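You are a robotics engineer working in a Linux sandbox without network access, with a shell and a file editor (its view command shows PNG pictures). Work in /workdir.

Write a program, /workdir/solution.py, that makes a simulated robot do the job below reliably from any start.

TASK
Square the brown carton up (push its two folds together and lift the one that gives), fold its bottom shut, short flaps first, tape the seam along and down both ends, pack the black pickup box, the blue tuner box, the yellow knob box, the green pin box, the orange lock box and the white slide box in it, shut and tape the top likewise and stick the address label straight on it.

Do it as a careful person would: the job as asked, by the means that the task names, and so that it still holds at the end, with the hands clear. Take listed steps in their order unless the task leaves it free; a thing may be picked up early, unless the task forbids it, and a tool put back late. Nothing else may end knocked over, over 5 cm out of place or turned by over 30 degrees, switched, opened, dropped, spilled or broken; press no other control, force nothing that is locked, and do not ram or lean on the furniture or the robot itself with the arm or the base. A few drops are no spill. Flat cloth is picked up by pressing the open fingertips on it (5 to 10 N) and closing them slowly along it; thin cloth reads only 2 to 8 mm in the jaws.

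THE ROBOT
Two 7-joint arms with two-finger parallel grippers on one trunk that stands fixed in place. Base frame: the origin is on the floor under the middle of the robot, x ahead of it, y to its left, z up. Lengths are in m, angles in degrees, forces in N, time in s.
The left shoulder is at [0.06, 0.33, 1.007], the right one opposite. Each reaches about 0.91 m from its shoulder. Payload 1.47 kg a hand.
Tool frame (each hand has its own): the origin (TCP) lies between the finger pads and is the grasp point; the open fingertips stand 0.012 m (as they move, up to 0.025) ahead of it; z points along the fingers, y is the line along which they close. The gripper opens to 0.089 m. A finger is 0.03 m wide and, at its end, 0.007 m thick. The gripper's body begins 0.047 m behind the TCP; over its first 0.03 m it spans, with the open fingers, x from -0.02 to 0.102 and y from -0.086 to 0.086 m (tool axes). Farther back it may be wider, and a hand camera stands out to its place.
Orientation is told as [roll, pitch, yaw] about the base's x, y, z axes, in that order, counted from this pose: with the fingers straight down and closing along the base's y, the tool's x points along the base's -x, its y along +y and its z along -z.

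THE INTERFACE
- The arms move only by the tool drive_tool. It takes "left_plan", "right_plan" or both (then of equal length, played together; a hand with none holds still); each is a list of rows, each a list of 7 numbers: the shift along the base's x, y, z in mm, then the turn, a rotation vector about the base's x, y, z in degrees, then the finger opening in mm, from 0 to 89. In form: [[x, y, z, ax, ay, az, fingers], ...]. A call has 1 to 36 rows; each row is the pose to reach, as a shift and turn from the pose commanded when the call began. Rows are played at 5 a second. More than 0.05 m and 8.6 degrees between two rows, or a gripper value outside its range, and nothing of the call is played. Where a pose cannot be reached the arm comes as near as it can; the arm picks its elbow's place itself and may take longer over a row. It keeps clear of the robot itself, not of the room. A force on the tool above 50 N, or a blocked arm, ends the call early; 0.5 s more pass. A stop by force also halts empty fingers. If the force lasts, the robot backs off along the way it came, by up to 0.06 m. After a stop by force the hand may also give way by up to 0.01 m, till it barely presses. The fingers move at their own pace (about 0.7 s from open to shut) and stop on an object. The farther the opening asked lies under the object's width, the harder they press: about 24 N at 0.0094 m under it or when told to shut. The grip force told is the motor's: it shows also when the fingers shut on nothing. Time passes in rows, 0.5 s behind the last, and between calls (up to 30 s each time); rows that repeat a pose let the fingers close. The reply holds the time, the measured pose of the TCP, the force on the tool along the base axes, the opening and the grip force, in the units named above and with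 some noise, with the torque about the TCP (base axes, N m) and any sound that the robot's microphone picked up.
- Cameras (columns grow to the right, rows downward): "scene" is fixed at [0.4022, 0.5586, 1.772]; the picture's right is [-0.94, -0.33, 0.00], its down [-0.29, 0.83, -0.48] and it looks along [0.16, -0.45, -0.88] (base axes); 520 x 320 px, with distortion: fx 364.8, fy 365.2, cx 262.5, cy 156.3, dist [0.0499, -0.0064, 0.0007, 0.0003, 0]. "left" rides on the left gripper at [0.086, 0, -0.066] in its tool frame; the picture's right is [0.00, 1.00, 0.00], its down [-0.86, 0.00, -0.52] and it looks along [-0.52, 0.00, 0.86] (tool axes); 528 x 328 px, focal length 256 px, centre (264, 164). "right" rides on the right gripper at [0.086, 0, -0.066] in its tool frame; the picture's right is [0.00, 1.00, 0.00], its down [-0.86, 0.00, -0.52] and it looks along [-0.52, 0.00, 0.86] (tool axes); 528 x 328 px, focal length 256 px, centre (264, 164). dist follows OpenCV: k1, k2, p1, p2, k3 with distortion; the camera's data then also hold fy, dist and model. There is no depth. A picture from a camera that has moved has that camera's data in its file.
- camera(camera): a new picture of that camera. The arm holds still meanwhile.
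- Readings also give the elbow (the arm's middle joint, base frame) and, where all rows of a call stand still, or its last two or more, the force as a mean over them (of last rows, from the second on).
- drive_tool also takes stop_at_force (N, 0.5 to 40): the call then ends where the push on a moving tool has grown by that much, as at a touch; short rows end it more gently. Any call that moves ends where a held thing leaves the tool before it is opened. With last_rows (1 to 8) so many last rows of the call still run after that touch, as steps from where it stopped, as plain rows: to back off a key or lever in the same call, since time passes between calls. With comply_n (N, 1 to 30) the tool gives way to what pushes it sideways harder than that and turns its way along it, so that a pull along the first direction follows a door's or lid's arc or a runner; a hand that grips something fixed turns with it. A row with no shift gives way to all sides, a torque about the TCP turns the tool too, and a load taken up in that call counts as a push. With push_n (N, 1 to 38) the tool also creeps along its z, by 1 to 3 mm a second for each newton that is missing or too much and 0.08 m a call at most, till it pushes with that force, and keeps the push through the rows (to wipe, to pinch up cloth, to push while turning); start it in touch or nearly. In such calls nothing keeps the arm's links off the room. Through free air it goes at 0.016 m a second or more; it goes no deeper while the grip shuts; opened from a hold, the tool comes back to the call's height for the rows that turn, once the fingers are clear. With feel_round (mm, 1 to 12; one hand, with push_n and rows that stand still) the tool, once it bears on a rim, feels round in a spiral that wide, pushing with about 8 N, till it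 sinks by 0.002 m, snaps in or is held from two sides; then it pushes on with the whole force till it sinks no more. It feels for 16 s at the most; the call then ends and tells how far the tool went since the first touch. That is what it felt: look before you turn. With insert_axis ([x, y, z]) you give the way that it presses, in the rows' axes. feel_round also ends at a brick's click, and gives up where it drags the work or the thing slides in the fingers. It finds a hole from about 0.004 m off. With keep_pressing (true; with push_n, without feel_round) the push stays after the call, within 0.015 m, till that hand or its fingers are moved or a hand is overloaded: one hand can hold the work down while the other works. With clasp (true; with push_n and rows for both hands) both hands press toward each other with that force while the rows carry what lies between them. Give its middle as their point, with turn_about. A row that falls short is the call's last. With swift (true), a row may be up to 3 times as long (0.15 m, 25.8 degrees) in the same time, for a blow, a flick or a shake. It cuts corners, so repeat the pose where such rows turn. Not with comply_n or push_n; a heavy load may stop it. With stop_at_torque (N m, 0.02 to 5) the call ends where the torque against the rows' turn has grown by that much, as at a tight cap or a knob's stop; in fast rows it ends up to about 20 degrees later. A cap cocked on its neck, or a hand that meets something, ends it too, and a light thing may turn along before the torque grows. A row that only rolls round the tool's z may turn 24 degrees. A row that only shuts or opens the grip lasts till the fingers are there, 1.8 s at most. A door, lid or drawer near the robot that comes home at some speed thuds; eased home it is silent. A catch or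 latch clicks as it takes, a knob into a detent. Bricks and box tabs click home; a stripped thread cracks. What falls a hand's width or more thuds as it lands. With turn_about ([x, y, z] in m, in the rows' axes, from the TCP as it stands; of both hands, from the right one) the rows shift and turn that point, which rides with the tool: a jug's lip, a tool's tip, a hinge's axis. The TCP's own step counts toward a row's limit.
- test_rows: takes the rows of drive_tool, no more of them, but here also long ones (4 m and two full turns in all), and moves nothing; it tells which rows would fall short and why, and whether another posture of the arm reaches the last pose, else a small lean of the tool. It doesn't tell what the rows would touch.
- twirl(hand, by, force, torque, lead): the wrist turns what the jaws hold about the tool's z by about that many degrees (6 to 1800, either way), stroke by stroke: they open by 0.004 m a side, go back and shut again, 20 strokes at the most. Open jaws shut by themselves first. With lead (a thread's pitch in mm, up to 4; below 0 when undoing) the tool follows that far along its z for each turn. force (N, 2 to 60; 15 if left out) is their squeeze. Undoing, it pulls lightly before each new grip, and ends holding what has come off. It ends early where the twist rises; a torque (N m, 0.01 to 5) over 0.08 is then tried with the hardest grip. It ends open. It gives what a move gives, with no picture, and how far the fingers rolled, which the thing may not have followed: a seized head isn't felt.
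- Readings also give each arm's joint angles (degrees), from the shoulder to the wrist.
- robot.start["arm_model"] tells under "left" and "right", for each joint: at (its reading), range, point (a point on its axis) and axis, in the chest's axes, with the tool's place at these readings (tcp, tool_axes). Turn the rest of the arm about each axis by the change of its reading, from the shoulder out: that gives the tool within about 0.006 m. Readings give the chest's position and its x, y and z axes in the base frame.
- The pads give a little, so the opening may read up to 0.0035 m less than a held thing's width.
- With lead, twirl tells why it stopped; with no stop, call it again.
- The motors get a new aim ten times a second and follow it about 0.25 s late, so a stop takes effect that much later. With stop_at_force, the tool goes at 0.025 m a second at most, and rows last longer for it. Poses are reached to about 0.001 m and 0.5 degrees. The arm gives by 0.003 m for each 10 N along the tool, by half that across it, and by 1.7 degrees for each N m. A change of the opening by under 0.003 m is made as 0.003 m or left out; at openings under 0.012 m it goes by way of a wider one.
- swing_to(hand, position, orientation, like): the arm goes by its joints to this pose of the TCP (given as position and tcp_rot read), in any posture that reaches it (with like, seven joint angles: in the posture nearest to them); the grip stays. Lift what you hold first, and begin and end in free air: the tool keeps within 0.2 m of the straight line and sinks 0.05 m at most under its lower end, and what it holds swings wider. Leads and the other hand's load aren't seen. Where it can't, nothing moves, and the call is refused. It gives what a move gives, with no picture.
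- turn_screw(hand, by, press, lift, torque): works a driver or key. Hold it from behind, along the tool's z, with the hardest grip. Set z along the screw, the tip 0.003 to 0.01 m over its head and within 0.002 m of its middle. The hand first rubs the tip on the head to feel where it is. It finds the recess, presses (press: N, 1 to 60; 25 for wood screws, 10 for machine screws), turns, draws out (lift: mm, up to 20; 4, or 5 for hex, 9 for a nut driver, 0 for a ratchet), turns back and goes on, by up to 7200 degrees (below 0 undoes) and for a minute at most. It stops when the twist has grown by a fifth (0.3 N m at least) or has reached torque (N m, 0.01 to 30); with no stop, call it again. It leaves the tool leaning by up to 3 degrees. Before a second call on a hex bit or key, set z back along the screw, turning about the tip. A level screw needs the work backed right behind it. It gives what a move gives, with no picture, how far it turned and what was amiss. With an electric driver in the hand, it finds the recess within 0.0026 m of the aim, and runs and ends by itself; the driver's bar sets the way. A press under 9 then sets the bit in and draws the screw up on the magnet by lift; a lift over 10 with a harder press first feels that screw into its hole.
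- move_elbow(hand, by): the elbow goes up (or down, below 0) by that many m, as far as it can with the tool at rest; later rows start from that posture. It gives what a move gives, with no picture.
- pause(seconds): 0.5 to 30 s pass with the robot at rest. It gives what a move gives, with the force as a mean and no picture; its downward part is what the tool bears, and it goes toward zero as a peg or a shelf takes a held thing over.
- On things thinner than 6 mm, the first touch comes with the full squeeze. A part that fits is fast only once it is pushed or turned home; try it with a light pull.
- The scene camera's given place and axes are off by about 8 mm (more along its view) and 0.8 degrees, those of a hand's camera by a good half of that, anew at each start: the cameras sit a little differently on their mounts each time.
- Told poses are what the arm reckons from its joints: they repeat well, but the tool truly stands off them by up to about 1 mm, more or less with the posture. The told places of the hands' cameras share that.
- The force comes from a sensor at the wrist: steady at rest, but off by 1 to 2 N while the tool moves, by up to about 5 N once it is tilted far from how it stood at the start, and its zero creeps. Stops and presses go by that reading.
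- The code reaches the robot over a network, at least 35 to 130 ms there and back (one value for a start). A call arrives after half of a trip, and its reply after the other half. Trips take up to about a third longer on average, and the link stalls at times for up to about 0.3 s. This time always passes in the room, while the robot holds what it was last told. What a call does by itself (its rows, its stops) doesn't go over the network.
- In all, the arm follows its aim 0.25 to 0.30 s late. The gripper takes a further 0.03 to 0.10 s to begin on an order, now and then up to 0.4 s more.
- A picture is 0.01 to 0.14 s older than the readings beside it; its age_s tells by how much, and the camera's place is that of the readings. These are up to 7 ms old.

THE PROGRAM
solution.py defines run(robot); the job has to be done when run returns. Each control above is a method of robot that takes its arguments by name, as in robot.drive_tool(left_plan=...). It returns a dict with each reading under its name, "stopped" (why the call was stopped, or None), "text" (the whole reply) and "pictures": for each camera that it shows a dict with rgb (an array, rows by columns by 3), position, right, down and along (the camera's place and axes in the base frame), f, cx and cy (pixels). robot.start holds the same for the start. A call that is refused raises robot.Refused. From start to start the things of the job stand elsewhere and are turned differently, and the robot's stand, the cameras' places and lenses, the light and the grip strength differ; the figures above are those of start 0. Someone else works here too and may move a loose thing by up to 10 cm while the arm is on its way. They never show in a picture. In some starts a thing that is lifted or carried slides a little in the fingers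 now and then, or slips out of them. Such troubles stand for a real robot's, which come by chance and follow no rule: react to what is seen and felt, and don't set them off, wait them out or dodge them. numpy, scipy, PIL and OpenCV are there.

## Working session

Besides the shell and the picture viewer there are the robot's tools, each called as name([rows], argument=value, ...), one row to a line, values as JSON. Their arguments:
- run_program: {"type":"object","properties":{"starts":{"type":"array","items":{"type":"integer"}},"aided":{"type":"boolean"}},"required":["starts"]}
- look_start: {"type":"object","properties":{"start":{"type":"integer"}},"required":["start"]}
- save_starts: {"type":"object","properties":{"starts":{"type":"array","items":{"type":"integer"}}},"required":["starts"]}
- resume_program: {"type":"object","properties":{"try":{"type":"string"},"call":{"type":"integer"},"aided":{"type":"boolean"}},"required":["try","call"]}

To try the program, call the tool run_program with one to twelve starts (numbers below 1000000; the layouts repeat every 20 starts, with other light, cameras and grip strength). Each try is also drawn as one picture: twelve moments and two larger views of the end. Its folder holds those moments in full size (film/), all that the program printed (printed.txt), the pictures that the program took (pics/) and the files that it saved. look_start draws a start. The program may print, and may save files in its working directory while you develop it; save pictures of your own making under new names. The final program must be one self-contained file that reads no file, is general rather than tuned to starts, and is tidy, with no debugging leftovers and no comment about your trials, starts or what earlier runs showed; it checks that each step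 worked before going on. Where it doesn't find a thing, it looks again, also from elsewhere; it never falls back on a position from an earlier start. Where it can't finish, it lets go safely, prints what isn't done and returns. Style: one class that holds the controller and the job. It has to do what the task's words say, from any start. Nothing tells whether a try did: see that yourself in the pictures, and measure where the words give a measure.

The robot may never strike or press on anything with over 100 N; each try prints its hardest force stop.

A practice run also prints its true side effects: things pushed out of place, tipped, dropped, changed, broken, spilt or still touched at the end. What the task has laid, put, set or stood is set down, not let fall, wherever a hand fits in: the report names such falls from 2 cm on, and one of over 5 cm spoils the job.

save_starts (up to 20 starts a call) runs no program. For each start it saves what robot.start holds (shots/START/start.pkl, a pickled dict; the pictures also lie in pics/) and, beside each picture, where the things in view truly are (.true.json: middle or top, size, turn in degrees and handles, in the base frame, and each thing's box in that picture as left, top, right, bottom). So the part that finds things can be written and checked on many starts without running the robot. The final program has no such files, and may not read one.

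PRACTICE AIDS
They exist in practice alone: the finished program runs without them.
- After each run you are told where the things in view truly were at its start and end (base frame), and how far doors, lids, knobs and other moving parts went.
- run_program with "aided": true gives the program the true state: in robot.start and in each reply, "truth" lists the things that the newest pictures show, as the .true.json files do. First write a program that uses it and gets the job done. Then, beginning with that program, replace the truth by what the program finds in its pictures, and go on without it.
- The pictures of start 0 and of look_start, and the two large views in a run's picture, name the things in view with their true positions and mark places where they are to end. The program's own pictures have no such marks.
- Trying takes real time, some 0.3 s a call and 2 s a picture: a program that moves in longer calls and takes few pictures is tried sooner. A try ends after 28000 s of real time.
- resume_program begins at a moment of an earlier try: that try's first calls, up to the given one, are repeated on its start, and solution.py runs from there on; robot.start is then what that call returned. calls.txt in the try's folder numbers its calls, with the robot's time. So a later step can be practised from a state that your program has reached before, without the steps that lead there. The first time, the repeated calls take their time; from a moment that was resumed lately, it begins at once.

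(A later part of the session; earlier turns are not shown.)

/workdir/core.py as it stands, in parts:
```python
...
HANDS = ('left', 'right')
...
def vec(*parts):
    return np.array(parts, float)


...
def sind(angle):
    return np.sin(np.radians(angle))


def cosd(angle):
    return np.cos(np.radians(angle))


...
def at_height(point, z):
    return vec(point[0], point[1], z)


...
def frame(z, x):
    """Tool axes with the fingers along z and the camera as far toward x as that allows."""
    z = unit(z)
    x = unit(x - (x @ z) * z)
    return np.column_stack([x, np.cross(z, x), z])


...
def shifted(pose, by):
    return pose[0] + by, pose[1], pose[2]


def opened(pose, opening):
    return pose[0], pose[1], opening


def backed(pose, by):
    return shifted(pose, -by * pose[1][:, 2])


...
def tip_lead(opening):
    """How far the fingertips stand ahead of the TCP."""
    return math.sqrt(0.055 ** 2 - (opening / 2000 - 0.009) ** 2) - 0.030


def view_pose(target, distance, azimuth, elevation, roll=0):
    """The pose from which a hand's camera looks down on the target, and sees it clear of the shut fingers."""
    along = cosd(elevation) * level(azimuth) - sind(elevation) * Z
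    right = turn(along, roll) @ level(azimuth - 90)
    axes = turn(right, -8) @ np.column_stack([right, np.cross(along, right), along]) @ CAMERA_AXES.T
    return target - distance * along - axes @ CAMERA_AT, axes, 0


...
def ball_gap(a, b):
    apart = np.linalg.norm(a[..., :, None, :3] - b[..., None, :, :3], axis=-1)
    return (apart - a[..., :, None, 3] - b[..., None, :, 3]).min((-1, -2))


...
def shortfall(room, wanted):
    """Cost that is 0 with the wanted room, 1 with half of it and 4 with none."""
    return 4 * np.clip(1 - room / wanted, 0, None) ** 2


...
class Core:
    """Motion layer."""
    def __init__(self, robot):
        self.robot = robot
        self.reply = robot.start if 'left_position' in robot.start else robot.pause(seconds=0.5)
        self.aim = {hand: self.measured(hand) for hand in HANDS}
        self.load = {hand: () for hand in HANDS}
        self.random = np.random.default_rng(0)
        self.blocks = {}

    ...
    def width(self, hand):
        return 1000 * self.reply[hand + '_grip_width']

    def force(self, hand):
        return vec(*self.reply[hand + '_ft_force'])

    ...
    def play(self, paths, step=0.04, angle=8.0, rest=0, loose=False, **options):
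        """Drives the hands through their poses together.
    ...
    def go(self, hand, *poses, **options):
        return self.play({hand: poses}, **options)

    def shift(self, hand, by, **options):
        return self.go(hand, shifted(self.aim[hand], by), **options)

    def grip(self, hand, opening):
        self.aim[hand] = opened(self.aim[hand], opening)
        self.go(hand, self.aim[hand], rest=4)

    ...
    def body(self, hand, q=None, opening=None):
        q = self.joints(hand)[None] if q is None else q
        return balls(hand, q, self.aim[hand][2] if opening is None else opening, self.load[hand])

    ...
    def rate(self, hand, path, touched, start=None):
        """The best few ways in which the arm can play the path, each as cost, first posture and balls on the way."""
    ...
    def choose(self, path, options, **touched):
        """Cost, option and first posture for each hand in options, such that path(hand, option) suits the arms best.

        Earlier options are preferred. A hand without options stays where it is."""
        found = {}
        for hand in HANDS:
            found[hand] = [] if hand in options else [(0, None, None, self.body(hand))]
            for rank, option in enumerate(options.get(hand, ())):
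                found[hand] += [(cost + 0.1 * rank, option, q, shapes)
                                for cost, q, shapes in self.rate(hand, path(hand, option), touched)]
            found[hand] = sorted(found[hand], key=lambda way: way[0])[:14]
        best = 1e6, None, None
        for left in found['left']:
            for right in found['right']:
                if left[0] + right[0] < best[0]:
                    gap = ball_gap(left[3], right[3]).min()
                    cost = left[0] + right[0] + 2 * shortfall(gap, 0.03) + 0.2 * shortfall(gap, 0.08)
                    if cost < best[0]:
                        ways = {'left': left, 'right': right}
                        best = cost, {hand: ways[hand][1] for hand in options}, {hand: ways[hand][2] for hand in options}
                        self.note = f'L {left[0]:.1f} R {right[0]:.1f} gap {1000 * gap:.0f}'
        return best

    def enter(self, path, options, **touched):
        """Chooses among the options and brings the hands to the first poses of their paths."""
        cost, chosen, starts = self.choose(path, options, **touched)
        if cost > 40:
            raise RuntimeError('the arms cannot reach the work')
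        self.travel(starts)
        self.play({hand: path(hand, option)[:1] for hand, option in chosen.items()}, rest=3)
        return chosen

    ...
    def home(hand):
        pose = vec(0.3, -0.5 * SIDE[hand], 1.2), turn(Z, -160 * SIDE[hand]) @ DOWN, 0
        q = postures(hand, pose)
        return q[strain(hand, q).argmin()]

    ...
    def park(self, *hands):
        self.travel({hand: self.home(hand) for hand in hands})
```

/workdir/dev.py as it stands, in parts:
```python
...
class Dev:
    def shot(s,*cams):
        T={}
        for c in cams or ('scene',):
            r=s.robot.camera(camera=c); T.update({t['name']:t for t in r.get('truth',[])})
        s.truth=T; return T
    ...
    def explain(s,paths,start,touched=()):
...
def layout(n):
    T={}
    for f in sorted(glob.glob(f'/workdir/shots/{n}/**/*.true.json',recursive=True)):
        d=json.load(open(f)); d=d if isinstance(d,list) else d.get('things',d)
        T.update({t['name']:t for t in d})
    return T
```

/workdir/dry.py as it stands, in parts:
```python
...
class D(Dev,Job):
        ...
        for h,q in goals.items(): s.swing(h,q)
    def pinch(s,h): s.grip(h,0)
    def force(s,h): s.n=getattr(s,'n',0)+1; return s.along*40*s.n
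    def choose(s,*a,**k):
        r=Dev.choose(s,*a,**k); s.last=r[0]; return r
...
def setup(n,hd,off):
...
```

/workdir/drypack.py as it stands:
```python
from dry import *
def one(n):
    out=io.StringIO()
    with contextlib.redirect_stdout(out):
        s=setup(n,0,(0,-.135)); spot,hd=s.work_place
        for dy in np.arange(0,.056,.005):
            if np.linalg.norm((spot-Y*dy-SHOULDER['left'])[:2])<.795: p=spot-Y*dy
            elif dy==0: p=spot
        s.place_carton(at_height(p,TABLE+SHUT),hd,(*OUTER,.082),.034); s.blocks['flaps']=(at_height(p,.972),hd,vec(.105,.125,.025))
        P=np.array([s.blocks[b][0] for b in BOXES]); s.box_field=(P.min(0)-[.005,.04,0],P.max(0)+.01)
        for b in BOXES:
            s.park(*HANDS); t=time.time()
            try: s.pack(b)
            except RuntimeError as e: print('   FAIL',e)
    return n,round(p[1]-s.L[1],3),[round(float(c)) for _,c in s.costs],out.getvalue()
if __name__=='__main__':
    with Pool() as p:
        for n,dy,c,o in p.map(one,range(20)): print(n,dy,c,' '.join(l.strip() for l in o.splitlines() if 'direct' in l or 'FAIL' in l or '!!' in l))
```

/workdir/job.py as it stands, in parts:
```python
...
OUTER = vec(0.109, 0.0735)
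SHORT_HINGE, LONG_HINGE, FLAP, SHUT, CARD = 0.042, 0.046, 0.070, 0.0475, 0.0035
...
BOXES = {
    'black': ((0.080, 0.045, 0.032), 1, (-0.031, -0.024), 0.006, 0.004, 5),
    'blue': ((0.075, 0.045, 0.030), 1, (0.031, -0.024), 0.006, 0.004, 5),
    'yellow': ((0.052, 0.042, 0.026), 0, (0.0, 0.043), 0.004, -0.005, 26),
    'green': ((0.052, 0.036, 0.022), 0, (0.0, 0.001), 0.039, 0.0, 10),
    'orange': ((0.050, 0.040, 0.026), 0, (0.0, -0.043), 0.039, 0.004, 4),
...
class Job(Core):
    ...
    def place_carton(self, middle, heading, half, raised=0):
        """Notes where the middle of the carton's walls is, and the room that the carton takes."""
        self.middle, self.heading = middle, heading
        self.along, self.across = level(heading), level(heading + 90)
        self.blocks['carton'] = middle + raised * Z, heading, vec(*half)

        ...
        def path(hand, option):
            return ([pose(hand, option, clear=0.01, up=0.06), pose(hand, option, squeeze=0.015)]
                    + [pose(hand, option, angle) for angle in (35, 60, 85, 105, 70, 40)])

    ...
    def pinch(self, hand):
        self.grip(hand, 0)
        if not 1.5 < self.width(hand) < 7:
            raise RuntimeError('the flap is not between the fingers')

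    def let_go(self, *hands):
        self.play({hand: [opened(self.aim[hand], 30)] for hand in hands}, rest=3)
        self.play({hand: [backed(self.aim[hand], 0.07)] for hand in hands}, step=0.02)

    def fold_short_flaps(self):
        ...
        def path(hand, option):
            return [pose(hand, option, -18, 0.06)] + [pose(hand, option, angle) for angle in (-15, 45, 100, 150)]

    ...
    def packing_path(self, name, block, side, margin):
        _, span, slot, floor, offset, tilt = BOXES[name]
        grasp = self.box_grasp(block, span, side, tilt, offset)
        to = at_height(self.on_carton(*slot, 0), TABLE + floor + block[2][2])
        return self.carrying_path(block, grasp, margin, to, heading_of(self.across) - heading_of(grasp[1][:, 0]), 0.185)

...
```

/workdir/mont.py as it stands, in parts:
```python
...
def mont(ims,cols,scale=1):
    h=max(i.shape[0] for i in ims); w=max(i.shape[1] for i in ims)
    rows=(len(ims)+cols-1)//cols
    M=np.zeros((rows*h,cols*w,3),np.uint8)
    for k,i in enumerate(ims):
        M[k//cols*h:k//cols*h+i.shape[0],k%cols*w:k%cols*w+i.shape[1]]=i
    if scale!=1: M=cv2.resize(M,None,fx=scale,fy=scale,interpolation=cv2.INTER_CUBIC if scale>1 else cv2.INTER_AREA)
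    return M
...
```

View /workdir/start0/pics/000_scene.png

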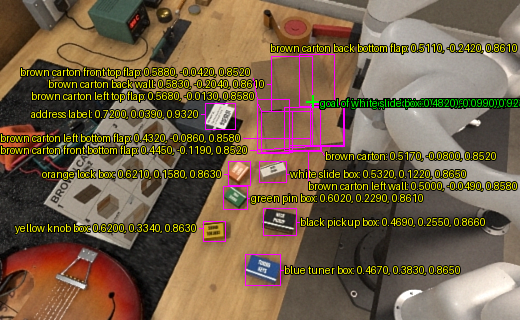

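```bash
cd /workdir && python3 - <<'EOF'
import re
s=open('core.py').read()
old=s[s.index("        Earlier options are preferred. A hand without options stays where it is."):s.index("    def enter(self")]
new='''        Earlier options are preferred. A hand without options stays where it is or, if it is free, goes home."""
        found = {}
        for hand in HANDS:
            found[hand] = [] if hand in options else [(0, None, None, self.body(hand))]
            if hand not in options and hand not in self.busy:
                found[hand].append((0.1, None, self.home(hand), self.body(hand, self.home(hand)[None])))
            for rank, option in enumerate(options.get(hand, ())):
                found[hand] += [(cost + 0.1 * rank, option, q, shapes)
                                for cost, q, shapes in self.rate(hand, path(hand, option), touched)]
            found[hand] = sorted(found[hand], key=lambda way: way[0])[:14]
        best = 1e6, None, None
        for left in found['left']:
            for right in found['right']:
                if left[0] + right[0] < best[0]:
                    gap = ball_gap(left[3], right[3]).min()
                    cost = left[0] + right[0] + 2 * shortfall(gap, 0.03) + 0.2 * shortfall(gap, 0.08)
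                    if cost < best[0]:
                        ways = {'left': left, 'right': right}
                        best = (cost, {hand: ways[hand][1] for hand in options},
                                {hand: way[2] for hand, way in ways.items() if way[2] is not None})
                        self.note = f'L {left[0]:.1f} R {right[0]:.1f} gap {1000 * gap:.0f}'
        return best

'''
s=s.replace(old,new)
s=s.replace("        self.random = np.random.default_rng(0)\n","        self.busy = set()\n        self.random = np.random.default_rng(0)\n")
open('core.py','w').write(s)
s=open('job.py').read()
s=s.replace("""            raise RuntimeError('the flap is not between the fingers')
""","""            raise RuntimeError('the flap is not between the fingers')
        self.busy.add(hand)
""")
s=s.replace("""        self.play({hand: [opened(self.aim[hand], 30)] for hand in hands}, rest=3)
""","""        self.play({hand: [opened(self.aim[hand], 30)] for hand in hands}, rest=3)
        self.busy -= set(hands)
""")
open('job.py','w').write(s)
s=open('dry.py').read()
s=s.replace("def pinch(s,h): s.grip(h,0)","def pinch(s,h): s.grip(h,0); s.busy.add(h)")
open('dry.py','w').write(s)
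s=open('drypack.py').read()
s=s.replace("s.park(*HANDS); ","")
open('drypack.py','w').write(s)
EOF
time OMP_NUM_THREADS=1 python3 drypack.py 2>&1 | sed 's/np.float64//g' | cut -c1-260
```

```text
0 -0.19 [5, 1, 2, 3, 1, 1, 0, 1, 0, 1] blue: direct 79.9, relay ((2.9), 'left') green: direct 110.3, relay ((1.1), 'left') orange: direct 24.7, relay ((1.3), 'left') white: direct 45.4, relay ((0.9), 'right')
1 -0.19 [1, 1, 0, 1, 1, 0, 0, 0, 0, 1] black: direct 451.5, relay ((1.7), 'left') blue: direct 516.1, relay ((0.9), 'left') green: direct 469.7, relay ((1.0), 'right') orange: direct 261.7, relay ((0.8), 'left')
2 -0.19 [1, 0, 0, 0, 2, 0, 1, 1, 1] blue: direct 211.7, relay ((0.9), 'right') orange: direct 106.0, relay ((1.0), 'left') white: direct 24.6, relay ((1.0), 'left')
3 -0.19 [4, 0, 0, 0, 1, 0, 1, 0, 1, 0] blue: direct 183.9, relay ((0.9), 'right') yellow: direct 22.6, relay ((0.9), 'left') green: direct 37.8, relay ((0.8), 'left') orange: direct 115.5, relay ((0.9), 'left')
4 -0.19 [1, 2, 1, 1, 4, 1] 
5 -0.19 [1, 1, 1, 0, 1, 0, 1, 1, 1, 0, 1] blue: direct 291.3, relay ((1.1), 'right') yellow: direct 449.7, relay ((1.0), 'left') green: direct 54.6, relay ((0.8), 'left') orange: direct 1000000.0, relay ((1.0), 'left') white: direct 492.4, relay ((0.9), 'left'
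6 -0.19 [3, 0, 1, 0, 1, 1, 1, 1, 0, 1] blue: direct 393.8, relay ((0.9), 'left') green: direct 464.4, relay ((1.6), 'left') orange: direct 476.4, relay ((1.1), 'left') white: direct 528.8, relay ((1.1), 'left')
7 -0.19 [31, 1, 1, 6, 0, 0] black: direct 30.5, relay None !! left short 15 mm, joint room 14 !! left short 0 mm, joint room -25 !! left short 0 mm, joint room -27 !! left short 0 mm, joint room -27 !! left short 0 mm, joint room -27
8 -0.19 [1, 0, 0, 0, 1, 1, 1, 0, 0, 1, 1] blue: direct 413.8, relay ((0.9), 'right') yellow: direct 45.0, relay ((1.1), 'right') green: direct 126.8, relay ((1.1), 'left') orange: direct 338.1, relay ((0.8), 'left') white: direct 322.6, relay ((1.0), 'left')
9 -0.19 [1, 0, 1, 1, 0, 0, 1, 1, 1, 1] blue: direct 576.8, relay ((0.9), 'left') green: direct 550.6, relay ((0.8), 'left') orange: direct 1000000.0, relay ((1.3), 'left') white: direct 505.4, relay ((1.2), 'left')
10 -0.19 [1, 1, 2, 3, 1, 1] 
11 -0.135 [0, 0, 1, 1, 2, 0, 0, 0] yellow: direct 120.3, relay ((2.0), 'left') orange: direct 542.7, relay ((0.7), 'left')
12 -0.135 [1, 1, 1, 1, 0, 1, 0, 1, 0] yellow: direct 60.4, relay ((1.5), 'left') green: direct 27.1, relay ((1.1), 'left') orange: direct 393.8, relay ((0.9), 'left')
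13 -0.19 [1, 0, 0, 0, 1, 0, 0, 1] orange: direct 9.7, relay ((1.1), 'right') white: direct 18.7, relay ((1.1), 'right')
14 -0.19 [1, 1, 2, 1, 1, 0] 
15 -0.19 [1, 1, 3, 0, 1, 4, 0] green: direct 93.2, relay ((0.9), 'left')
16 -0.19 [0, 0, 1, 1, 0, 1, 1, 0, 0, 1] blue: direct 168.5, relay ((1.2), 'left') green: direct 70.6, relay ((1.1), 'left') orange: direct 67.2, relay ((1.1), 'right') white: direct 66.9, relay ((0.9), 'left')
17 -0.19 [1, 0, 1, 1, 2, 0, 1] blue: direct 195.3, relay ((1.0), 'left')
18 -0.19 [1, 0, 1, 1, 0, 1, 1, 1, 0] blue: direct 106.8, relay ((0.8), 'left') green: direct 474.4, relay ((1.3), 'left') orange: direct 74.5, relay ((1.4), 'left')
19 -0.19 [1, 0, 1, 1, 1, 0, 1, 0] blue: direct 233.4, relay ((1.4), 'right') orange: direct 35.1, relay ((1.3), 'left')
real	0m32.331s
user	1m1.394s
sys	0m0.396s
```

```bash
cd /workdir && cat > /tmp/t7.py <<'EOF'
import sys; sys.path.insert(0,'/workdir')
from dry import *
n=7
s=setup(n,0,(0,-.135)); spot,hd=s.work_place; p=spot-Y*.055
s.place_carton(at_height(p,TABLE+SHUT),hd,(*OUTER,.082),.034); s.blocks['flaps']=(at_height(p,.972),hd,vec(.105,.125,.025))
P=np.array([s.blocks[b][0] for b in BOXES]); s.box_field=(P.min(0)-[.005,.04,0],P.max(0)+.01)
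print(s.L,p,hd)
for b in BOXES: print(b,s.blocks[b])
print(s.box_field)
name='black'
def path(hand,option): return s.packing_path(name,s.blocks[name],*option)
for h in HANDS:
    r=Core.choose(s,path,{h:[(side, margin) for margin in (20, 11) for side in (1, -1)]},carton=2,flaps=2,black=0)
    print(h,r[0],r[1], r[1] and s.explain({h:path(h,r[1][h])},r[2],dict(carton=2,flaps=2,black=0)))
EOF
OMP_NUM_THREADS=1 python3 /tmp/t7.py
```

```text
[ 0.62  -0.061  0.932] [ 0.45  -0.251  0.   ] -72.0
black (array([0.423, 0.243, 0.866]), 18.0, array([0.04  , 0.0225, 0.016 ]))
blue (array([0.434, 0.005, 0.865]), -100.0, array([0.0375, 0.0225, 0.015 ]))
yellow (array([0.523, 0.013, 0.863]), -83.0, array([0.026, 0.021, 0.013]))
green (array([0.455, 0.174, 0.861]), -3.0, array([0.026, 0.018, 0.011]))
orange (array([0.391, 0.111, 0.863]), 15.0, array([0.025, 0.02 , 0.013]))
white (array([0.536, 0.144, 0.865]), 0.0, array([0.034, 0.015, 0.015]))
(array([ 0.386, -0.035,  0.861]), array([0.546, 0.253, 0.876]))
left 30.521380200230766 {'left': (-1, 11)} l: strain 1.9@6.0/8 q=[61, 41, -4, 38, -2, 96, 75] short 15 green 12@1.0
right 193.6675870318564 {'right': (1, 20)} r: strain 8.8@2.0/8 q=[73, 56, -71, 26, 56, 108, 27] short 93 green 11@1.0
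```

```bash
cd /workdir && cat mont.py geo.py; ls runs | tr '\n' ' '; ls runs/049_start14 runs/049_start14/pics runs/048_start14/pics | head -80; ls shots/0 shots/0/pics; cat shots/0/pics/000_left.json
```

```text
import sys,cv2,numpy as np,pickle
def mont(ims,cols,scale=1):
    h=max(i.shape[0] for i in ims); w=max(i.shape[1] for i in ims)
    rows=(len(ims)+cols-1)//cols
    M=np.zeros((rows*h,cols*w,3),np.uint8)
    for k,i in enumerate(ims):
        M[k//cols*h:k//cols*h+i.shape[0],k%cols*w:k%cols*w+i.shape[1]]=i
    if scale!=1: M=cv2.resize(M,None,fx=scale,fy=scale,interpolation=cv2.INTER_CUBIC if scale>1 else cv2.INTER_AREA)
    return M
if __name__=='__main__':
    out,cols,scale=sys.argv[1],int(sys.argv[2]),float(sys.argv[3])
    ims=[]
    for f in sys.argv[4:]:
        i=cv2.imread(f); cv2.putText(i,'/'.join(f.split('/')[-3:]).replace('pics/',''),(4,14),0,0.45,(0,255,255),1); ims.append(i)
    cv2.imwrite(out,mont(ims,cols,scale))
import json, cv2, numpy as np
def load(path):
    p=json.load(open(path.replace('.png','.json')))
    for k in ('position','right','down','along'): p[k]=np.array(p[k])
    p['rgb']=cv2.imread(path)[:,:,::-1].copy()
    return p
def project(pic,P):
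    d=np.asarray(P,float)-pic['position']
    z=d@pic['along']; x=d@pic['right']/z; y=d@pic['down']/z
    if 'dist' in pic:
        k1,k2,p1,p2,k3=pic['dist']; r=x*x+y*y; s=1+r*(k1+r*(k2+r*k3))
        x,y=x*s+2*p1*x*y+p2*(r+2*x*x), y*s+p1*(r+2*y*y)+2*p2*x*y
    return np.stack([pic['cx']+pic['f']*x,pic['cy']+pic.get('fy',pic['f'])*y],-1)
def ray(pic,u,v):
    x=(u-pic['cx'])/pic['f']; y=(v-pic['cy'])/pic.get('fy',pic['f'])
    if 'dist' in pic:
        x,y=cv2.undistortPoints(np.array([[[x,y]]],float),np.eye(3),np.array(pic['dist']))[0,0]
    return pic['along']+x*pic['right']+y*pic['down']
def hit(pic,u,v,z):
    r=ray(pic,u,v); return pic['position']+r*(z-pic['position'][2])/r[2]
def tri(obs):
    A=np.zeros((3,3)); b=np.zeros(3)
    for pic,u,v in obs:
        r=ray(pic,u,v); r/=np.linalg.norm(r); M=np.eye(3)-np.outer(r,r); A+=M; b+=M@pic['position']
    return np.linalg.solve(A,b)
def plane(pic,o,ex,ey,a,b,res):
    """image of plane o+s*ex+t*ey; columns s in a, rows t in b"""
    s=np.arange(a[0],a[1],res); t=np.arange(b[0],b[1],res)
    P=np.asarray(o)+s[None,:,None]*np.asarray(ex)+t[:,None,None]*np.asarray(ey)
    uv=project(pic,P).astype(np.float32)-0.5
    return cv2.remap(pic['rgb'],uv[...,0],uv[...,1],cv2.INTER_CUBIC)
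def grid(im,a,b,res,step=0.01):
    im=im.copy(); ov=im.copy()
    for s in np.arange(np.ceil(a[0]/step)*step,a[1],step):
        c=int(round((s-a[0])/res)); cv2.line(ov,(c,0),(c,im.shape[0]),(0,255,255),1)
        if round(s/step)%2==0: cv2.putText(im,'%d'%round(s*1000),(c-10,10),0,0.35,(255,255,255),1)
    for t in np.arange(np.ceil(b[0]/step)*step,b[1],step):
        c=int(round((t-b[0])/res)); cv2.line(ov,(0,c),(im.shape[1],c),(0,255,255),1)
        if round(t/step)%2==0: cv2.putText(im,'%d'%round(t*1000),(0,c+4),0,0.35,(255,255,255),1)
    return cv2.addWeighted(im,0.85,ov,0.15,0)
def save(name,rgb): cv2.imwrite(name,np.ascontiguousarray(rgb[:,:,::-1]))
002_start6 003_start0 004_start0 005_start14 006_start14 007_start14 008_start14 009_start14 010_start14 011_start14 012_start6 013_start6 014_start6 015_start6 016_start14 017_start14 018_start14 019_start14 020_start14 021_start14 022_start14 023_start14 024_start14 025_start14 026_start14 027_start14 028_start14 029_start14 030_start14 031_start14 032_start14 033_start14 034_start14 035_start14 036_start14 037_start14 038_start14 039_start14 040_start14 041_start14 042_start14 043_start14 044_start14 045_start14 046_start14 047_start14 048_start14 049_start14 050_start14 runs/048_start14/pics:
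295_scene.json
295_scene.png
318_left.json
318_left.png
319_right.json
319_right.png
320_scene.json
320_scene.png
337_left.json
337_left.png
338_right.json
338_right.png
339_scene.json
339_scene.png

runs/049_start14:
calls.txt
film
film.png
pics
printed.txt
solution.py

runs/049_start14/pics:
341_scene.json
341_scene.png
356_right.json
356_right.png
361_right.json
361_right.png
372_right.json
372_right.png
377_right.json
377_right.png
386_right.json
386_right.png
392_right.json
392_right.png
404_right.json
404_right.png
410_right.json
410_right.png
425_right.json
425_right.png
431_right.json
431_right.png
439_right.json
439_right.png
444_right.json
444_right.png
445_right.json
445_right.png
446_scene.json
446_scene.png
shots/0:
pics
start.pkl

shots/0/pics:
000_left.json
000_left.png
000_left.true.json
000_right.json
000_right.png
000_right.true.json
000_scene.json
000_scene.png
000_scene.true.json
{"position": [0.2581, 0.184, 1.2511], "right": [0.0024, 1.0, -0.0003], "down": [0.8565, -0.0018, 0.5163], "along": [0.5162, -0.0015, -0.8565], "f": 255.9, "cx": 264.0, "cy": 164.0, "age_s": 0.048}
```

```bash
cd /workdir && python3 mont.py v/a.png 3 1 runs/048_start14/pics/{318_left,319_right,320_scene,337_left,338_right,339_scene}.png shots/0/pics/000_{left,right,scene}.png
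```

```text
(no output)
```

View /workdir/v/a.png

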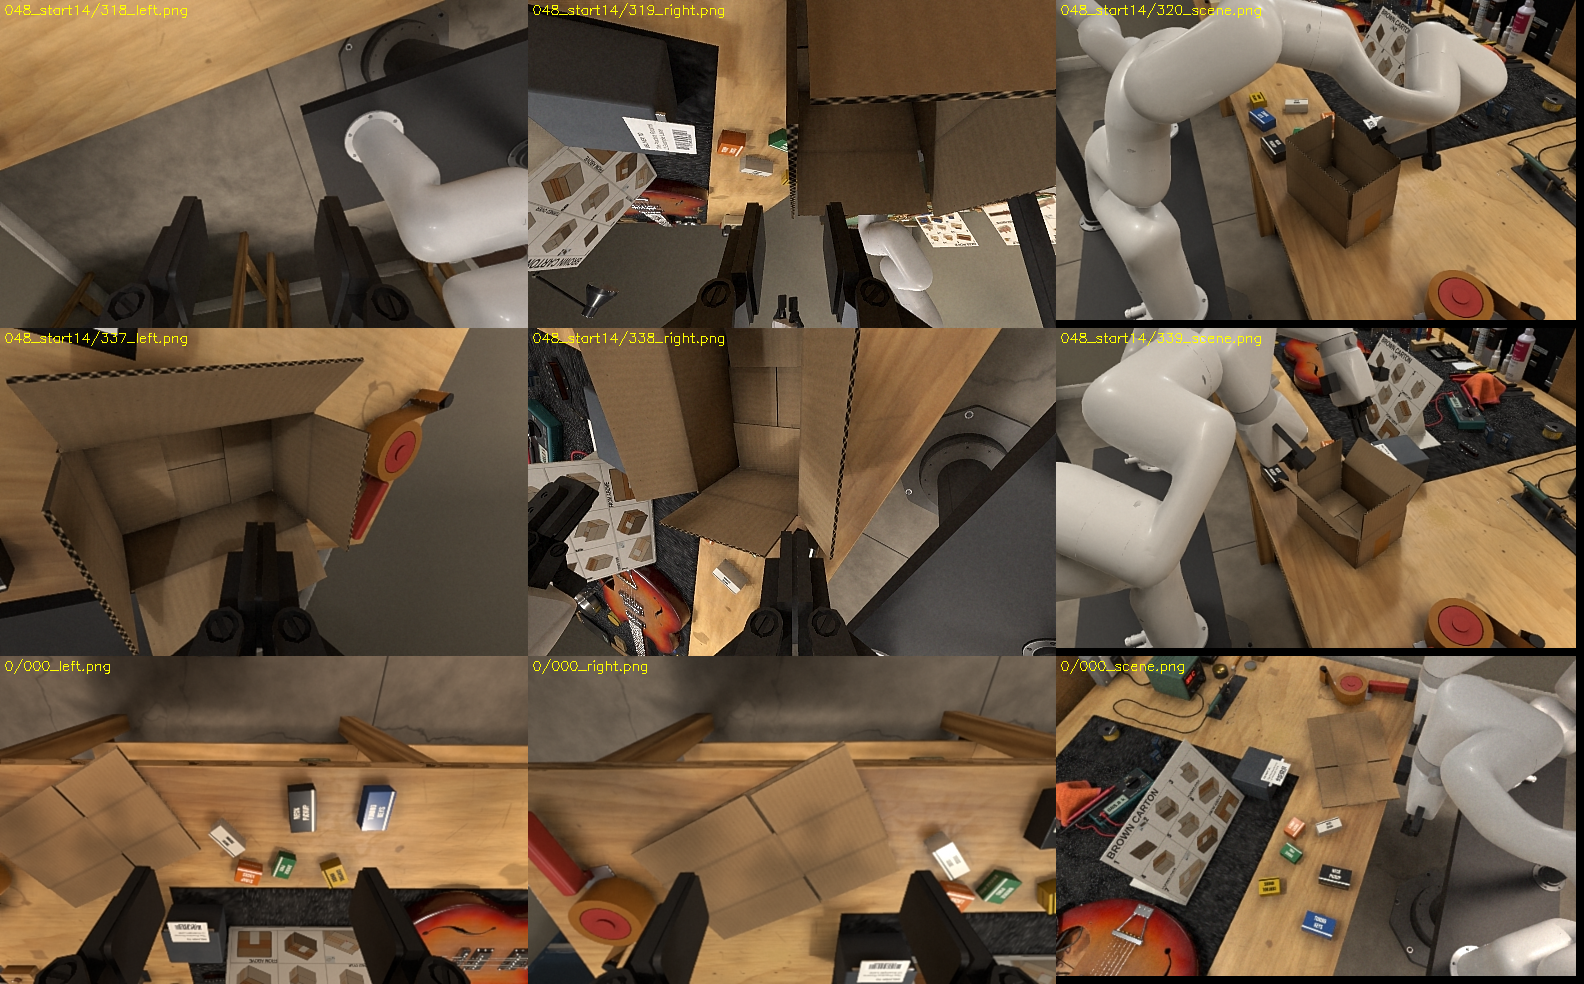

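```bash
cd /workdir && python3 - <<'EOF'
from dev import *
T=layout(0)
for k,t in T.items():
    if 'carton' not in k or k=='brown carton': print(k,{a:b for a,b in t.items() if a not in('name','box')})
EOF
cat > solution.py <<'EOF'
import sys; sys.path.insert(0,'/workdir')
from job import *
from dev import Dev,layout
class J(Dev,Job): pass
def run(robot):
    s=J(robot); T=layout(0); L=vec(*T['address label']['centre'])
    for b in BOXES:
        t=[T[k] for k in T if k.startswith(b+' ')][0]; s.blocks[b]=(vec(*t['centre']),t['yaw'],vec(*t['size'])/2)
    s.blocks['feeder']=(at_height(L+vec(.055,0,0),.891),0,vec(.06,.05,.042))
    s.play({h:[opened(s.aim[h],0)] for h in HANDS},rest=4)
    for az,el,d in ((0,60,.17),(45,20,.17),(60,45,.17)):
        s.enter(lambda h,roll:[view_pose(L,d,az,el,roll)],{'right':[0,90,-90,180]})
        T=s.shot('right'); print({k:{a:b for a,b in t.items() if a not in('name','box')} for k,t in T.items() if 'label' in k})
EOF
```

```text
brown carton {'centre': [0.517, -0.08, 0.852], 'size': [0.21, 0.091, 0.004], 'yaw': -62.0, 'tilt': 0, 'foot_top_z': [0.85, 0.853]}
black pickup box {'centre': [0.469, 0.255, 0.866], 'size': [0.08, 0.045, 0.032], 'yaw': -174.0, 'tilt': 0, 'foot_top_z': [0.85, 0.882]}
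blue tuner box {'centre': [0.467, 0.383, 0.865], 'size': [0.075, 0.045, 0.03], 'yaw': -179.0, 'tilt': 0, 'foot_top_z': [0.85, 0.88]}
yellow knob box {'centre': [0.62, 0.334, 0.863], 'size': [0.052, 0.042, 0.026], 'yaw': 26.0, 'tilt': 0, 'foot_top_z': [0.85, 0.876]}
green pin box {'centre': [0.602, 0.229, 0.861], 'size': [0.052, 0.036, 0.022], 'yaw': -17.0, 'tilt': 0, 'foot_top_z': [0.85, 0.872]}
orange lock box {'centre': [0.621, 0.158, 0.863], 'size': [0.05, 0.04, 0.026], 'yaw': -105.0, 'tilt': 0, 'foot_top_z': [0.85, 0.876]}
white slide box {'centre': [0.532, 0.122, 0.865], 'size': [0.068, 0.03, 0.03], 'yaw': 39.0, 'tilt': 0, 'foot_top_z': [0.85, 0.88]}
address label {'centre': [0.72, 0.039, 0.932], 'size': [0.076, 0.06, 0.0], 'yaw': -90.0, 'tilt': 0, 'foot_top_z': [0.931, 0.932]}
```

run_program(starts=[0], aided=true)

```text
start 0: the program ran to its end; ended at 19 s after 15 calls; force stops 0; side effects: none; picture: runs/051_start0/film.png
truly, at the start (base frame, m): brown carton middle [0.517, -0.08, 0.852], turned -62.0 degrees; black pickup box middle [0.469, 0.255, 0.866], turned -174.0 degrees; brown carton inside top [0.482, -0.099, 0.923], turned -62.0 degrees; blue tuner box middle [0.467, 0.383, 0.865], turned -179.0 degrees; yellow knob box middle [0.62, 0.334, 0.863], turned 26.0 degrees; green pin box middle [0.602, 0.229, 0.861], turned -17.0 degrees; orange lock box middle [0.621, 0.158, 0.863], turned -105.0 degrees; white slide box middle [0.532, 0.122, 0.865], turned 39.0 degrees; address label middle [0.72, 0.039, 0.932], turned -90.0 degrees; brown carton left bottom flap middle [0.432, -0.086, 0.858], turned to 0.0 degrees (shut 90.0, open 0.0); brown carton front bottom flap middle [0.445, -0.119, 0.852], turned to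 0.0 degrees (shut 90.0, open 0.0); brown carton left wall middle [0.5, -0.049, 0.858], turned to 2.0 degrees (shut 90.0, open 0.0); brown carton back bottom flap middle [0.511, -0.242, 0.861], turned to 0.0 degrees (shut 90.0, open 0.0); brown carton left top flap middle [0.568, -0.013, 0.858], turned to 0.0 degrees (shut 90.0, open 0.0); brown carton back wall middle [0.583, -0.204, 0.861], turned to 178.0 degrees (shut 90.0, open 0.0); brown carton front top flap middle [0.588, -0.042, 0.852], turned to 0.0 degrees (shut 90.0, open 0.0)
truly, at the end (base frame, m): brown carton middle [0.517, -0.08, 0.852], turned -62.0 degrees; black pickup box middle [0.469, 0.255, 0.866], turned -174.0 degrees; brown carton inside top [0.482, -0.099, 0.923], turned -62.0 degrees; blue tuner box middle [0.467, 0.383, 0.865], turned -179.0 degrees; yellow knob box middle [0.62, 0.334, 0.863], turned 26.0 degrees; green pin box middle [0.602, 0.229, 0.861], turned -17.0 degrees; orange lock box middle [0.621, 0.158, 0.863], turned -105.0 degrees; white slide box middle [0.532, 0.122, 0.865], turned 39.0 degrees; address label middle [0.72, 0.039, 0.932], turned -90.0 degrees; brown carton left top flap middle [0.568, -0.013, 0.858], turned to 0.0 degrees (shut 90.0, open 0.0); brown carton front top flap middle [0.588, -0.042, 0.852], turned to 0.0 degrees (shut 90.0, open 0.0); label feeder middle [0.773, 0.039, 0.893], turned -90.0 degrees; brown carton left wall middle [0.5, -0.049, 0.858], turned to 2.0 degrees (shut 90.0, open 0.0); brown carton back top flap middle [0.654, -0.165, 0.861], turned to 0.0 degrees (shut 90.0, open 0.0); brown carton back wall middle [0.583, -0.204, 0.861], turned to 178.0 degrees (shut 90.0, open 0.0); brown carton left bottom flap middle [0.432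, -0.086, 0.858], turned to 0.0 degrees (shut 90.0, open 0.0)
truly, parts that move: brown carton left bottom flap turns from 90 (shut) to 0 (open) degrees: 0 at the start, 0 to 0 on the way, 0 at the end; brown carton front bottom flap turns from 90 (shut) to 0 (open) degrees: 0 at the start, 0 to 0 on the way, 0 at the end; brown carton left wall turns from 90 (shut) to 0 (open) degrees: 2 at the start, 2 to 2 on the way, 2 at the end; brown carton back bottom flap turns from 90 (shut) to 0 (open) degrees: 0 at the start, 0 to 0 on the way, 0 at the end; brown carton left top flap turns from 90 (shut) to 0 (open) degrees: 0 at the start, 0 to 0 on the way, 0 at the end; brown carton back wall turns from 90 (shut) to 0 (open) degrees: 178 at the start, 178 to 178 on the way, 178 at the end; brown carton front top flap turns from 90 (shut) to 0 (open) degrees: 0 at the start, 0 to 0 on the way, 0 at the end; brown carton back top flap turns from 90 (shut) to 0 (open) degrees: 0 at the start, 0 to 0 on the way, 0 at the end
   run: [-90] cost 0.6 L 0.0 R 0.6 gap 256
{'address label': {'centre': [0.72, 0.039, 0.932], 'size': [0.076, 0.06, 0.0], 'yaw': -90.0, 'tilt': 0, 'foot_top_z': [0.931, 0.932]}, 'label feeder': {'centre': [0.773, 0.039, 0.893], 'size': [0.12, 0.118, 0.075], 'yaw': -90.0, 'tilt': 0, 'foot_top_z': [0.856, 0.931]}}
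   run: [90] cost 0.5 L 0.0 R 0.5 gap 187
{'address label': {'centre': [0.72, 0.039, 0.932], 'size': [0.076, 0.06, 0.0], 'yaw': -90.0, 'tilt': 0, 'foot_top_z': [0.931, 0.932]}, 'label feeder': {'centre': [0.773, 0.039, 0.893], 'size': [0.12, 0.118, 0.075], 'yaw': -90.0, 'tilt': 0, 'foot_top_z': [0.856, 0.931]}}
   run: [90] cost 0.5 L 0.0 R 0.5 gap 210
{'address label': {'centre': [0.72, 0.039, 0.932], 'size': [0.076, 0.06, 0.0], 'yaw': -90.0, 'tilt': 0, 'foot_top_z': [0.931, 0.932]}, 'label feeder': {'centre': [0.773, 0.039, 0.893], 'size': [0.12, 0.118, 0.075], 'yaw': -90.0, 'tilt': 0, 'foot_top_z': [0.856, 0.931]}}
```

```bash
cd /workdir && python3 mont.py v/a.png 3 1 runs/051_start0/pics/*right.png
```

```text
(no output)
```

View /workdir/v/a.png

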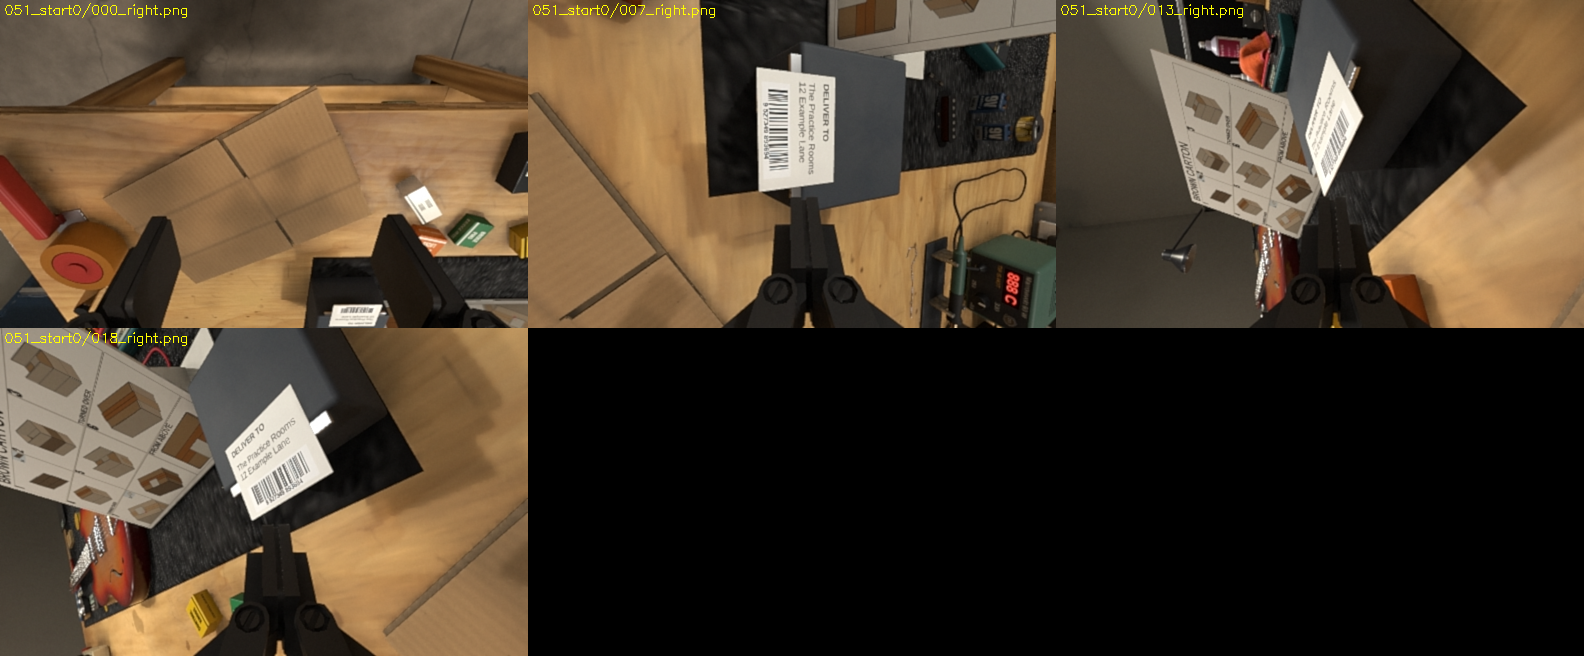

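```bash
cd /workdir && cat > solution.py <<'EOF'
import sys; sys.path.insert(0,'/workdir')
from job import *
from dev import Dev,layout
class J(Dev,Job): pass
def run(robot):
    s=J(robot); T=layout(0); L=vec(*T['address label']['centre'])
    for b in BOXES:
        t=[T[k] for k in T if k.startswith(b+' ')][0]; s.blocks[b]=(vec(*t['centre']),t['yaw'],vec(*t['size'])/2)
    s.blocks['feeder']=(at_height(L+vec(.053,0,0),.891),0,vec(.06,.06,.04))
    s.play({h:[opened(s.aim[h],0)] for h in HANDS},rest=4)
    def look(tag):
        T=s.shot('right'); t=T.get('address label',{}); print(tag,{a:b for a,b in t.items() if a not in('name','box')},'F',s.force('left'),'w',s.width('left'),[l for l in s.reply['text'].split('\n') if 'heard' in l])
    def pinch(o,opening=0):
        tilt,side=o; z=cosd(tilt)*X-sind(tilt)*Z
        return L-0.018*X-z*tip_lead(0),frame(z,side*Y),opening
    def path(h,o):
        if h=='left': return [backed(pinch(o,24),.05),pinch(o,24),shifted(pinch(o),vec(-.05,0,.05))]
        return [view_pose(L-.03*X,.24,90,25,o)]
    o=s.enter(path,{'left':[(t,sd) for t in (15,25) for sd in (1,-1)],'right':[90,-90,0,180]},feeder=1)['left']
    look('hover')
    s.go('left',pinch(o,24),step=.01); look('in')
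    s.grip('left',0); look('shut')
    for k in range(6):
        s.shift('left',vec(-.005,0,.008),step=.004,rest=1); look(f'peel {k}')
EOF
```

```text
(no output)
```

run_program(starts=[0], aided=true)

```text
start 0: the program ran to its end; ended at 37 s after 33 calls; force stops 0; side effects: sh label is still touched; picture: runs/052_start0/film.png
truly, at the start (base frame, m): brown carton middle [0.517, -0.08, 0.852], turned -62.0 degrees; black pickup box middle [0.469, 0.255, 0.866], turned -174.0 degrees; brown carton inside top [0.482, -0.099, 0.923], turned -62.0 degrees; blue tuner box middle [0.467, 0.383, 0.865], turned -179.0 degrees; yellow knob box middle [0.62, 0.334, 0.863], turned 26.0 degrees; green pin box middle [0.602, 0.229, 0.861], turned -17.0 degrees; orange lock box middle [0.621, 0.158, 0.863], turned -105.0 degrees; white slide box middle [0.532, 0.122, 0.865], turned 39.0 degrees; address label middle [0.72, 0.039, 0.932], turned -90.0 degrees; brown carton left bottom flap middle [0.432, -0.086, 0.858], turned to 0.0 degrees (shut 90.0, open 0.0); brown carton front bottom flap middle [0.445, -0.119, 0.852], turned to 0.0 degrees (shut 90.0, open 0.0); brown carton left wall middle [0.5, -0.049, 0.858], turned to 2.0 degrees (shut 90.0, open 0.0); brown carton back bottom flap middle [0.511, -0.242, 0.861], turned to 0.0 degrees (shut 90.0, open 0.0); brown carton left top flap middle [0.568, -0.013, 0.858], turned to 0.0 degrees (shut 90.0, open 0.0); brown carton back wall middle [0.583, -0.204, 0.861], turned to 178.0 degrees (shut 90.0, open 0.0); brown carton front top flap middle [0.588, -0.042, 0.852], turned to 0.0 degrees (shut 90.0, open 0.0)
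truly, at the end (base frame, m): brown carton middle [0.517, -0.08, 0.852], turned -62.0 degrees; black pickup box middle [0.469, 0.255, 0.866], turned -174.0 degrees; brown carton inside top [0.482, -0.099, 0.923], turned -62.0 degrees; blue tuner box middle [0.467, 0.383, 0.865], turned -179.0 degrees; yellow knob box middle [0.62, 0.334, 0.863], turned 26.0 degrees; green pin box middle [0.602, 0.229, 0.861], turned -17.0 degrees; orange lock box middle [0.621, 0.158, 0.863], turned -105.0 degrees; white slide box middle [0.532, 0.122, 0.865], turned 39.0 degrees; address label middle [0.69, 0.041, 0.962], turned -91.0 degrees; label feeder middle [0.729, 0.041, 0.909], turned -91.0 degrees; brown carton left top flap middle [0.568, -0.013, 0.858], turned to 0.0 degrees (shut 90.0, open 0.0); brown carton back top flap middle [0.654, -0.165, 0.861], turned to 0.0 degrees (shut 90.0, open 0.0); brown carton front top flap middle [0.588, -0.042, 0.852], turned to 0.0 degrees (shut 90.0, open 0.0); brown carton back wall middle [0.583, -0.204, 0.861], turned to 178.0 degrees (shut 90.0, open 0.0); brown carton left wall middle [0.5, -0.049, 0.858], turned to 2.0 degrees (shut 90.0, open 0.0); brown carton back bottom flap middle [0.511, -0.242, 0.861], turned to 0.0 degrees (shut 90.0, open 0.0)
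truly, parts that move: brown carton left bottom flap turns from 90 (shut) to 0 (open) degrees: 0 at the start, 0 to 0 on the way, 0 at the end; brown carton front bottom flap turns from 90 (shut) to 0 (open) degrees: 0 at the start, 0 to 0 on the way, 0 at the end; brown carton left wall turns from 90 (shut) to 0 (open) degrees: 2 at the start, 2 to 2 on the way, 2 at the end; brown carton back bottom flap turns from 90 (shut) to 0 (open) degrees: 0 at the start, 0 to 0 on the way, 0 at the end; brown carton left top flap turns from 90 (shut) to 0 (open) degrees: 0 at the start, 0 to 0 on the way, 0 at the end; brown carton back wall turns from 90 (shut) to 0 (open) degrees: 178 at the start, 178 to 178 on the way, 178 at the end; brown carton front top flap turns from 90 (shut) to 0 (open) degrees: 0 at the start, 0 to 0 on the way, 0 at the end; brown carton back top flap turns from 90 (shut) to 0 (open) degrees: 0 at the start, 0 to 0 on the way, 0 at the end
   run: [(15, 1), 90] cost 1.3 L 0.7 R 0.6 gap 68
hover {'centre': [0.72, 0.039, 0.932], 'size': [0.076, 0.06, 0.0], 'yaw': -90.0, 'tilt': 0, 'foot_top_z': [0.931, 0.932]} F [-0.1 -0.5  1.6] w 24.0 []
in {'centre': [0.72, 0.039, 0.932], 'size': [0.076, 0.06, 0.0], 'yaw': -90.0, 'tilt': 0, 'foot_top_z': [0.931, 0.932]} F [-0.2 -0.5  1.7] w 24.0 []
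shut {'centre': [0.72, 0.039, 0.934], 'size': [0.076, 0.06, 0.0], 'yaw': -90.0, 'tilt': 0, 'foot_top_z': [0.931, 0.937]} F [ 3.7 -2.9  4. ] w 0.3 []
peel 0 {'centre': [0.719, 0.04, 0.934], 'size': [0.076, 0.06, 0.0], 'yaw': -91.0, 'tilt': 0, 'foot_top_z': [0.931, 0.937]} F [11.1 -3.5 -5.2] w 0.3 []
peel 1 {'centre': [0.71, 0.04, 0.935], 'size': [0.076, 0.06, 0.0], 'yaw': -91.0, 'tilt': 0, 'foot_top_z': [0.932, 0.939]} F [  5.   -0.7 -11.4] w 0.3 []
peel 2 {'centre': [0.706, 0.041, 0.942], 'size': [0.076, 0.06, 0.0], 'yaw': -91.0, 'tilt': 4, 'foot_top_z': [0.937, 0.946]} F [  5.   -0.5 -12.1] w 0.3 []
peel 3 {'centre': [0.701, 0.041, 0.948], 'size': [0.076, 0.06, 0.0], 'yaw': -91.0, 'tilt': 8, 'foot_top_z': [0.942, 0.954]} F [  4.8  -0.3 -12.4] w 0.3 []
peel 4 {'centre': [0.695, 0.041, 0.957], 'size': [0.076, 0.06, 0.0], 'yaw': -91.0, 'tilt': 14, 'foot_top_z': [0.949, 0.965]} F [  3.6  -0.5 -11.5] w 0.3 []
peel 5 {'centre': [0.69, 0.041, 0.962], 'size': [0.076, 0.06, 0.0], 'yaw': -91.0, 'tilt': 17, 'foot_top_z': [0.952, 0.971]} F [  4.3  -0.7 -13.1] w 0.3 []
```

```bash
cd /workdir && ls runs/052_start0/pics/*right.png; python3 mont.py v/a.png 3 1 $(ls runs/052_start0/pics/*right.png | sed -n '2,5p;7p;10p'); cat runs/052_start0/calls.txt | cut -c1-150 | tail -25
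```

```text
runs/052_start0/pics/000_right.png
runs/052_start0/pics/021_right.png
runs/052_start0/pics/023_right.png
runs/052_start0/pics/026_right.png
runs/052_start0/pics/028_right.png
runs/052_start0/pics/030_right.png
runs/052_start0/pics/032_right.png
runs/052_start0/pics/035_right.png
runs/052_start0/pics/037_right.png
runs/052_start0/pics/039_right.png
9 14.3 s swing_to
10 15.5 s swing_to
11 16.9 s swing_to
12 18.2 s swing_to
13 19.6 s swing_to
14 20.9 s swing_to
15 22.2 s swing_to
16 24.4 s drive_tool
17 24.5 s camera
18 26.1 s drive_tool
19 26.1 s camera
20 28.1 s drive_tool
21 28.2 s camera
22 29.6 s drive_tool
23 29.7 s camera
24 31.1 s drive_tool
25 31.1 s camera
26 32.5 s drive_tool
27 32.6 s camera
28 34.0 s drive_tool
29 34.1 s camera
30 35.5 s drive_tool
31 35.5 s camera
32 37.0 s drive_tool
33 37.0 s camera
```

View /workdir/v/a.png

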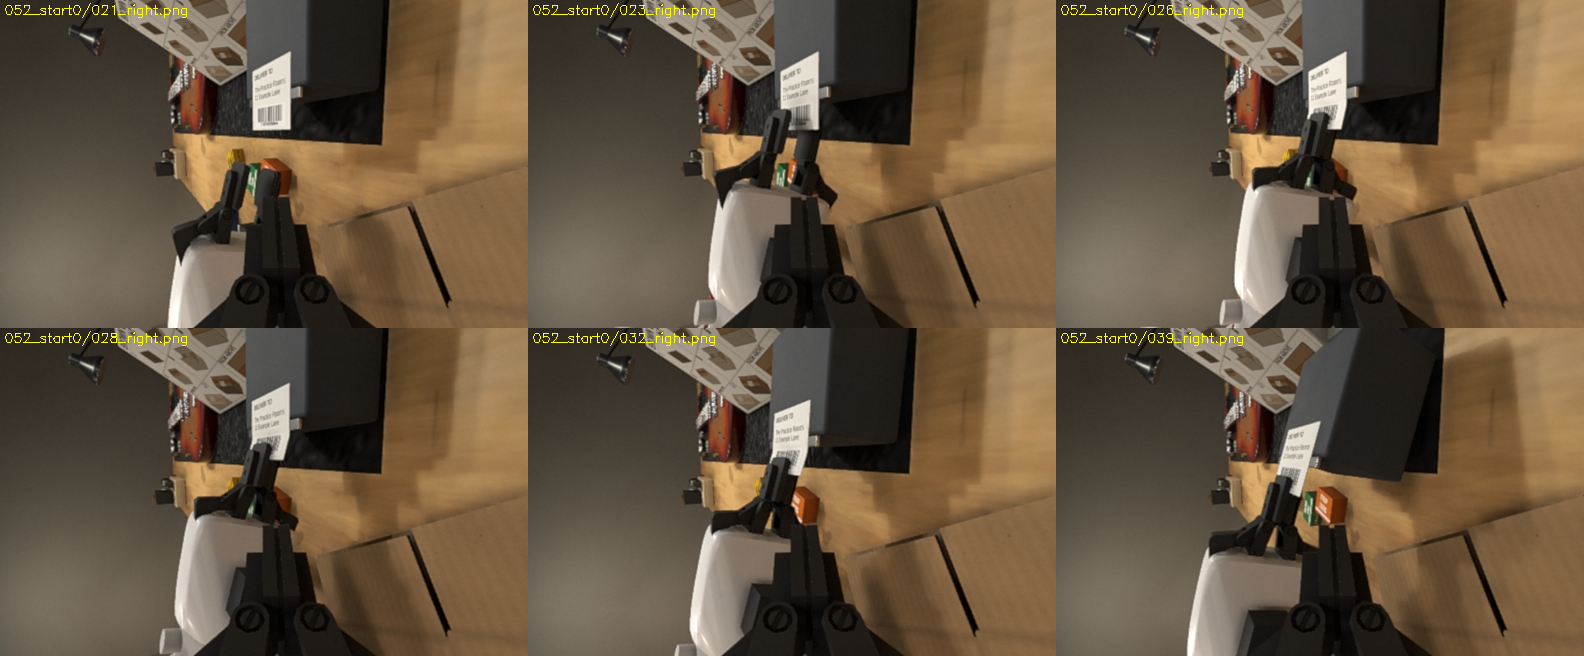

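```bash
cd /workdir && python3 - <<'EOF'
import cv2,numpy as np
from mont import mont
ims=[]
for n in (23,26,28,30,32,39):
    i=cv2.imread(f'runs/052_start0/pics/{n:03}_right.png')[40:190,200:320]
    i=cv2.rotate(i,cv2.ROTATE_90_CLOCKWISE)
    i=(255*(i/255.)**0.6).astype(np.uint8)
    ims.append(cv2.resize(i,None,fx=3.4,fy=3.4,interpolation=cv2.INTER_CUBIC))
cv2.imwrite('v/a.png',mont(ims,3))
EOF
```

```text
(no output)
```

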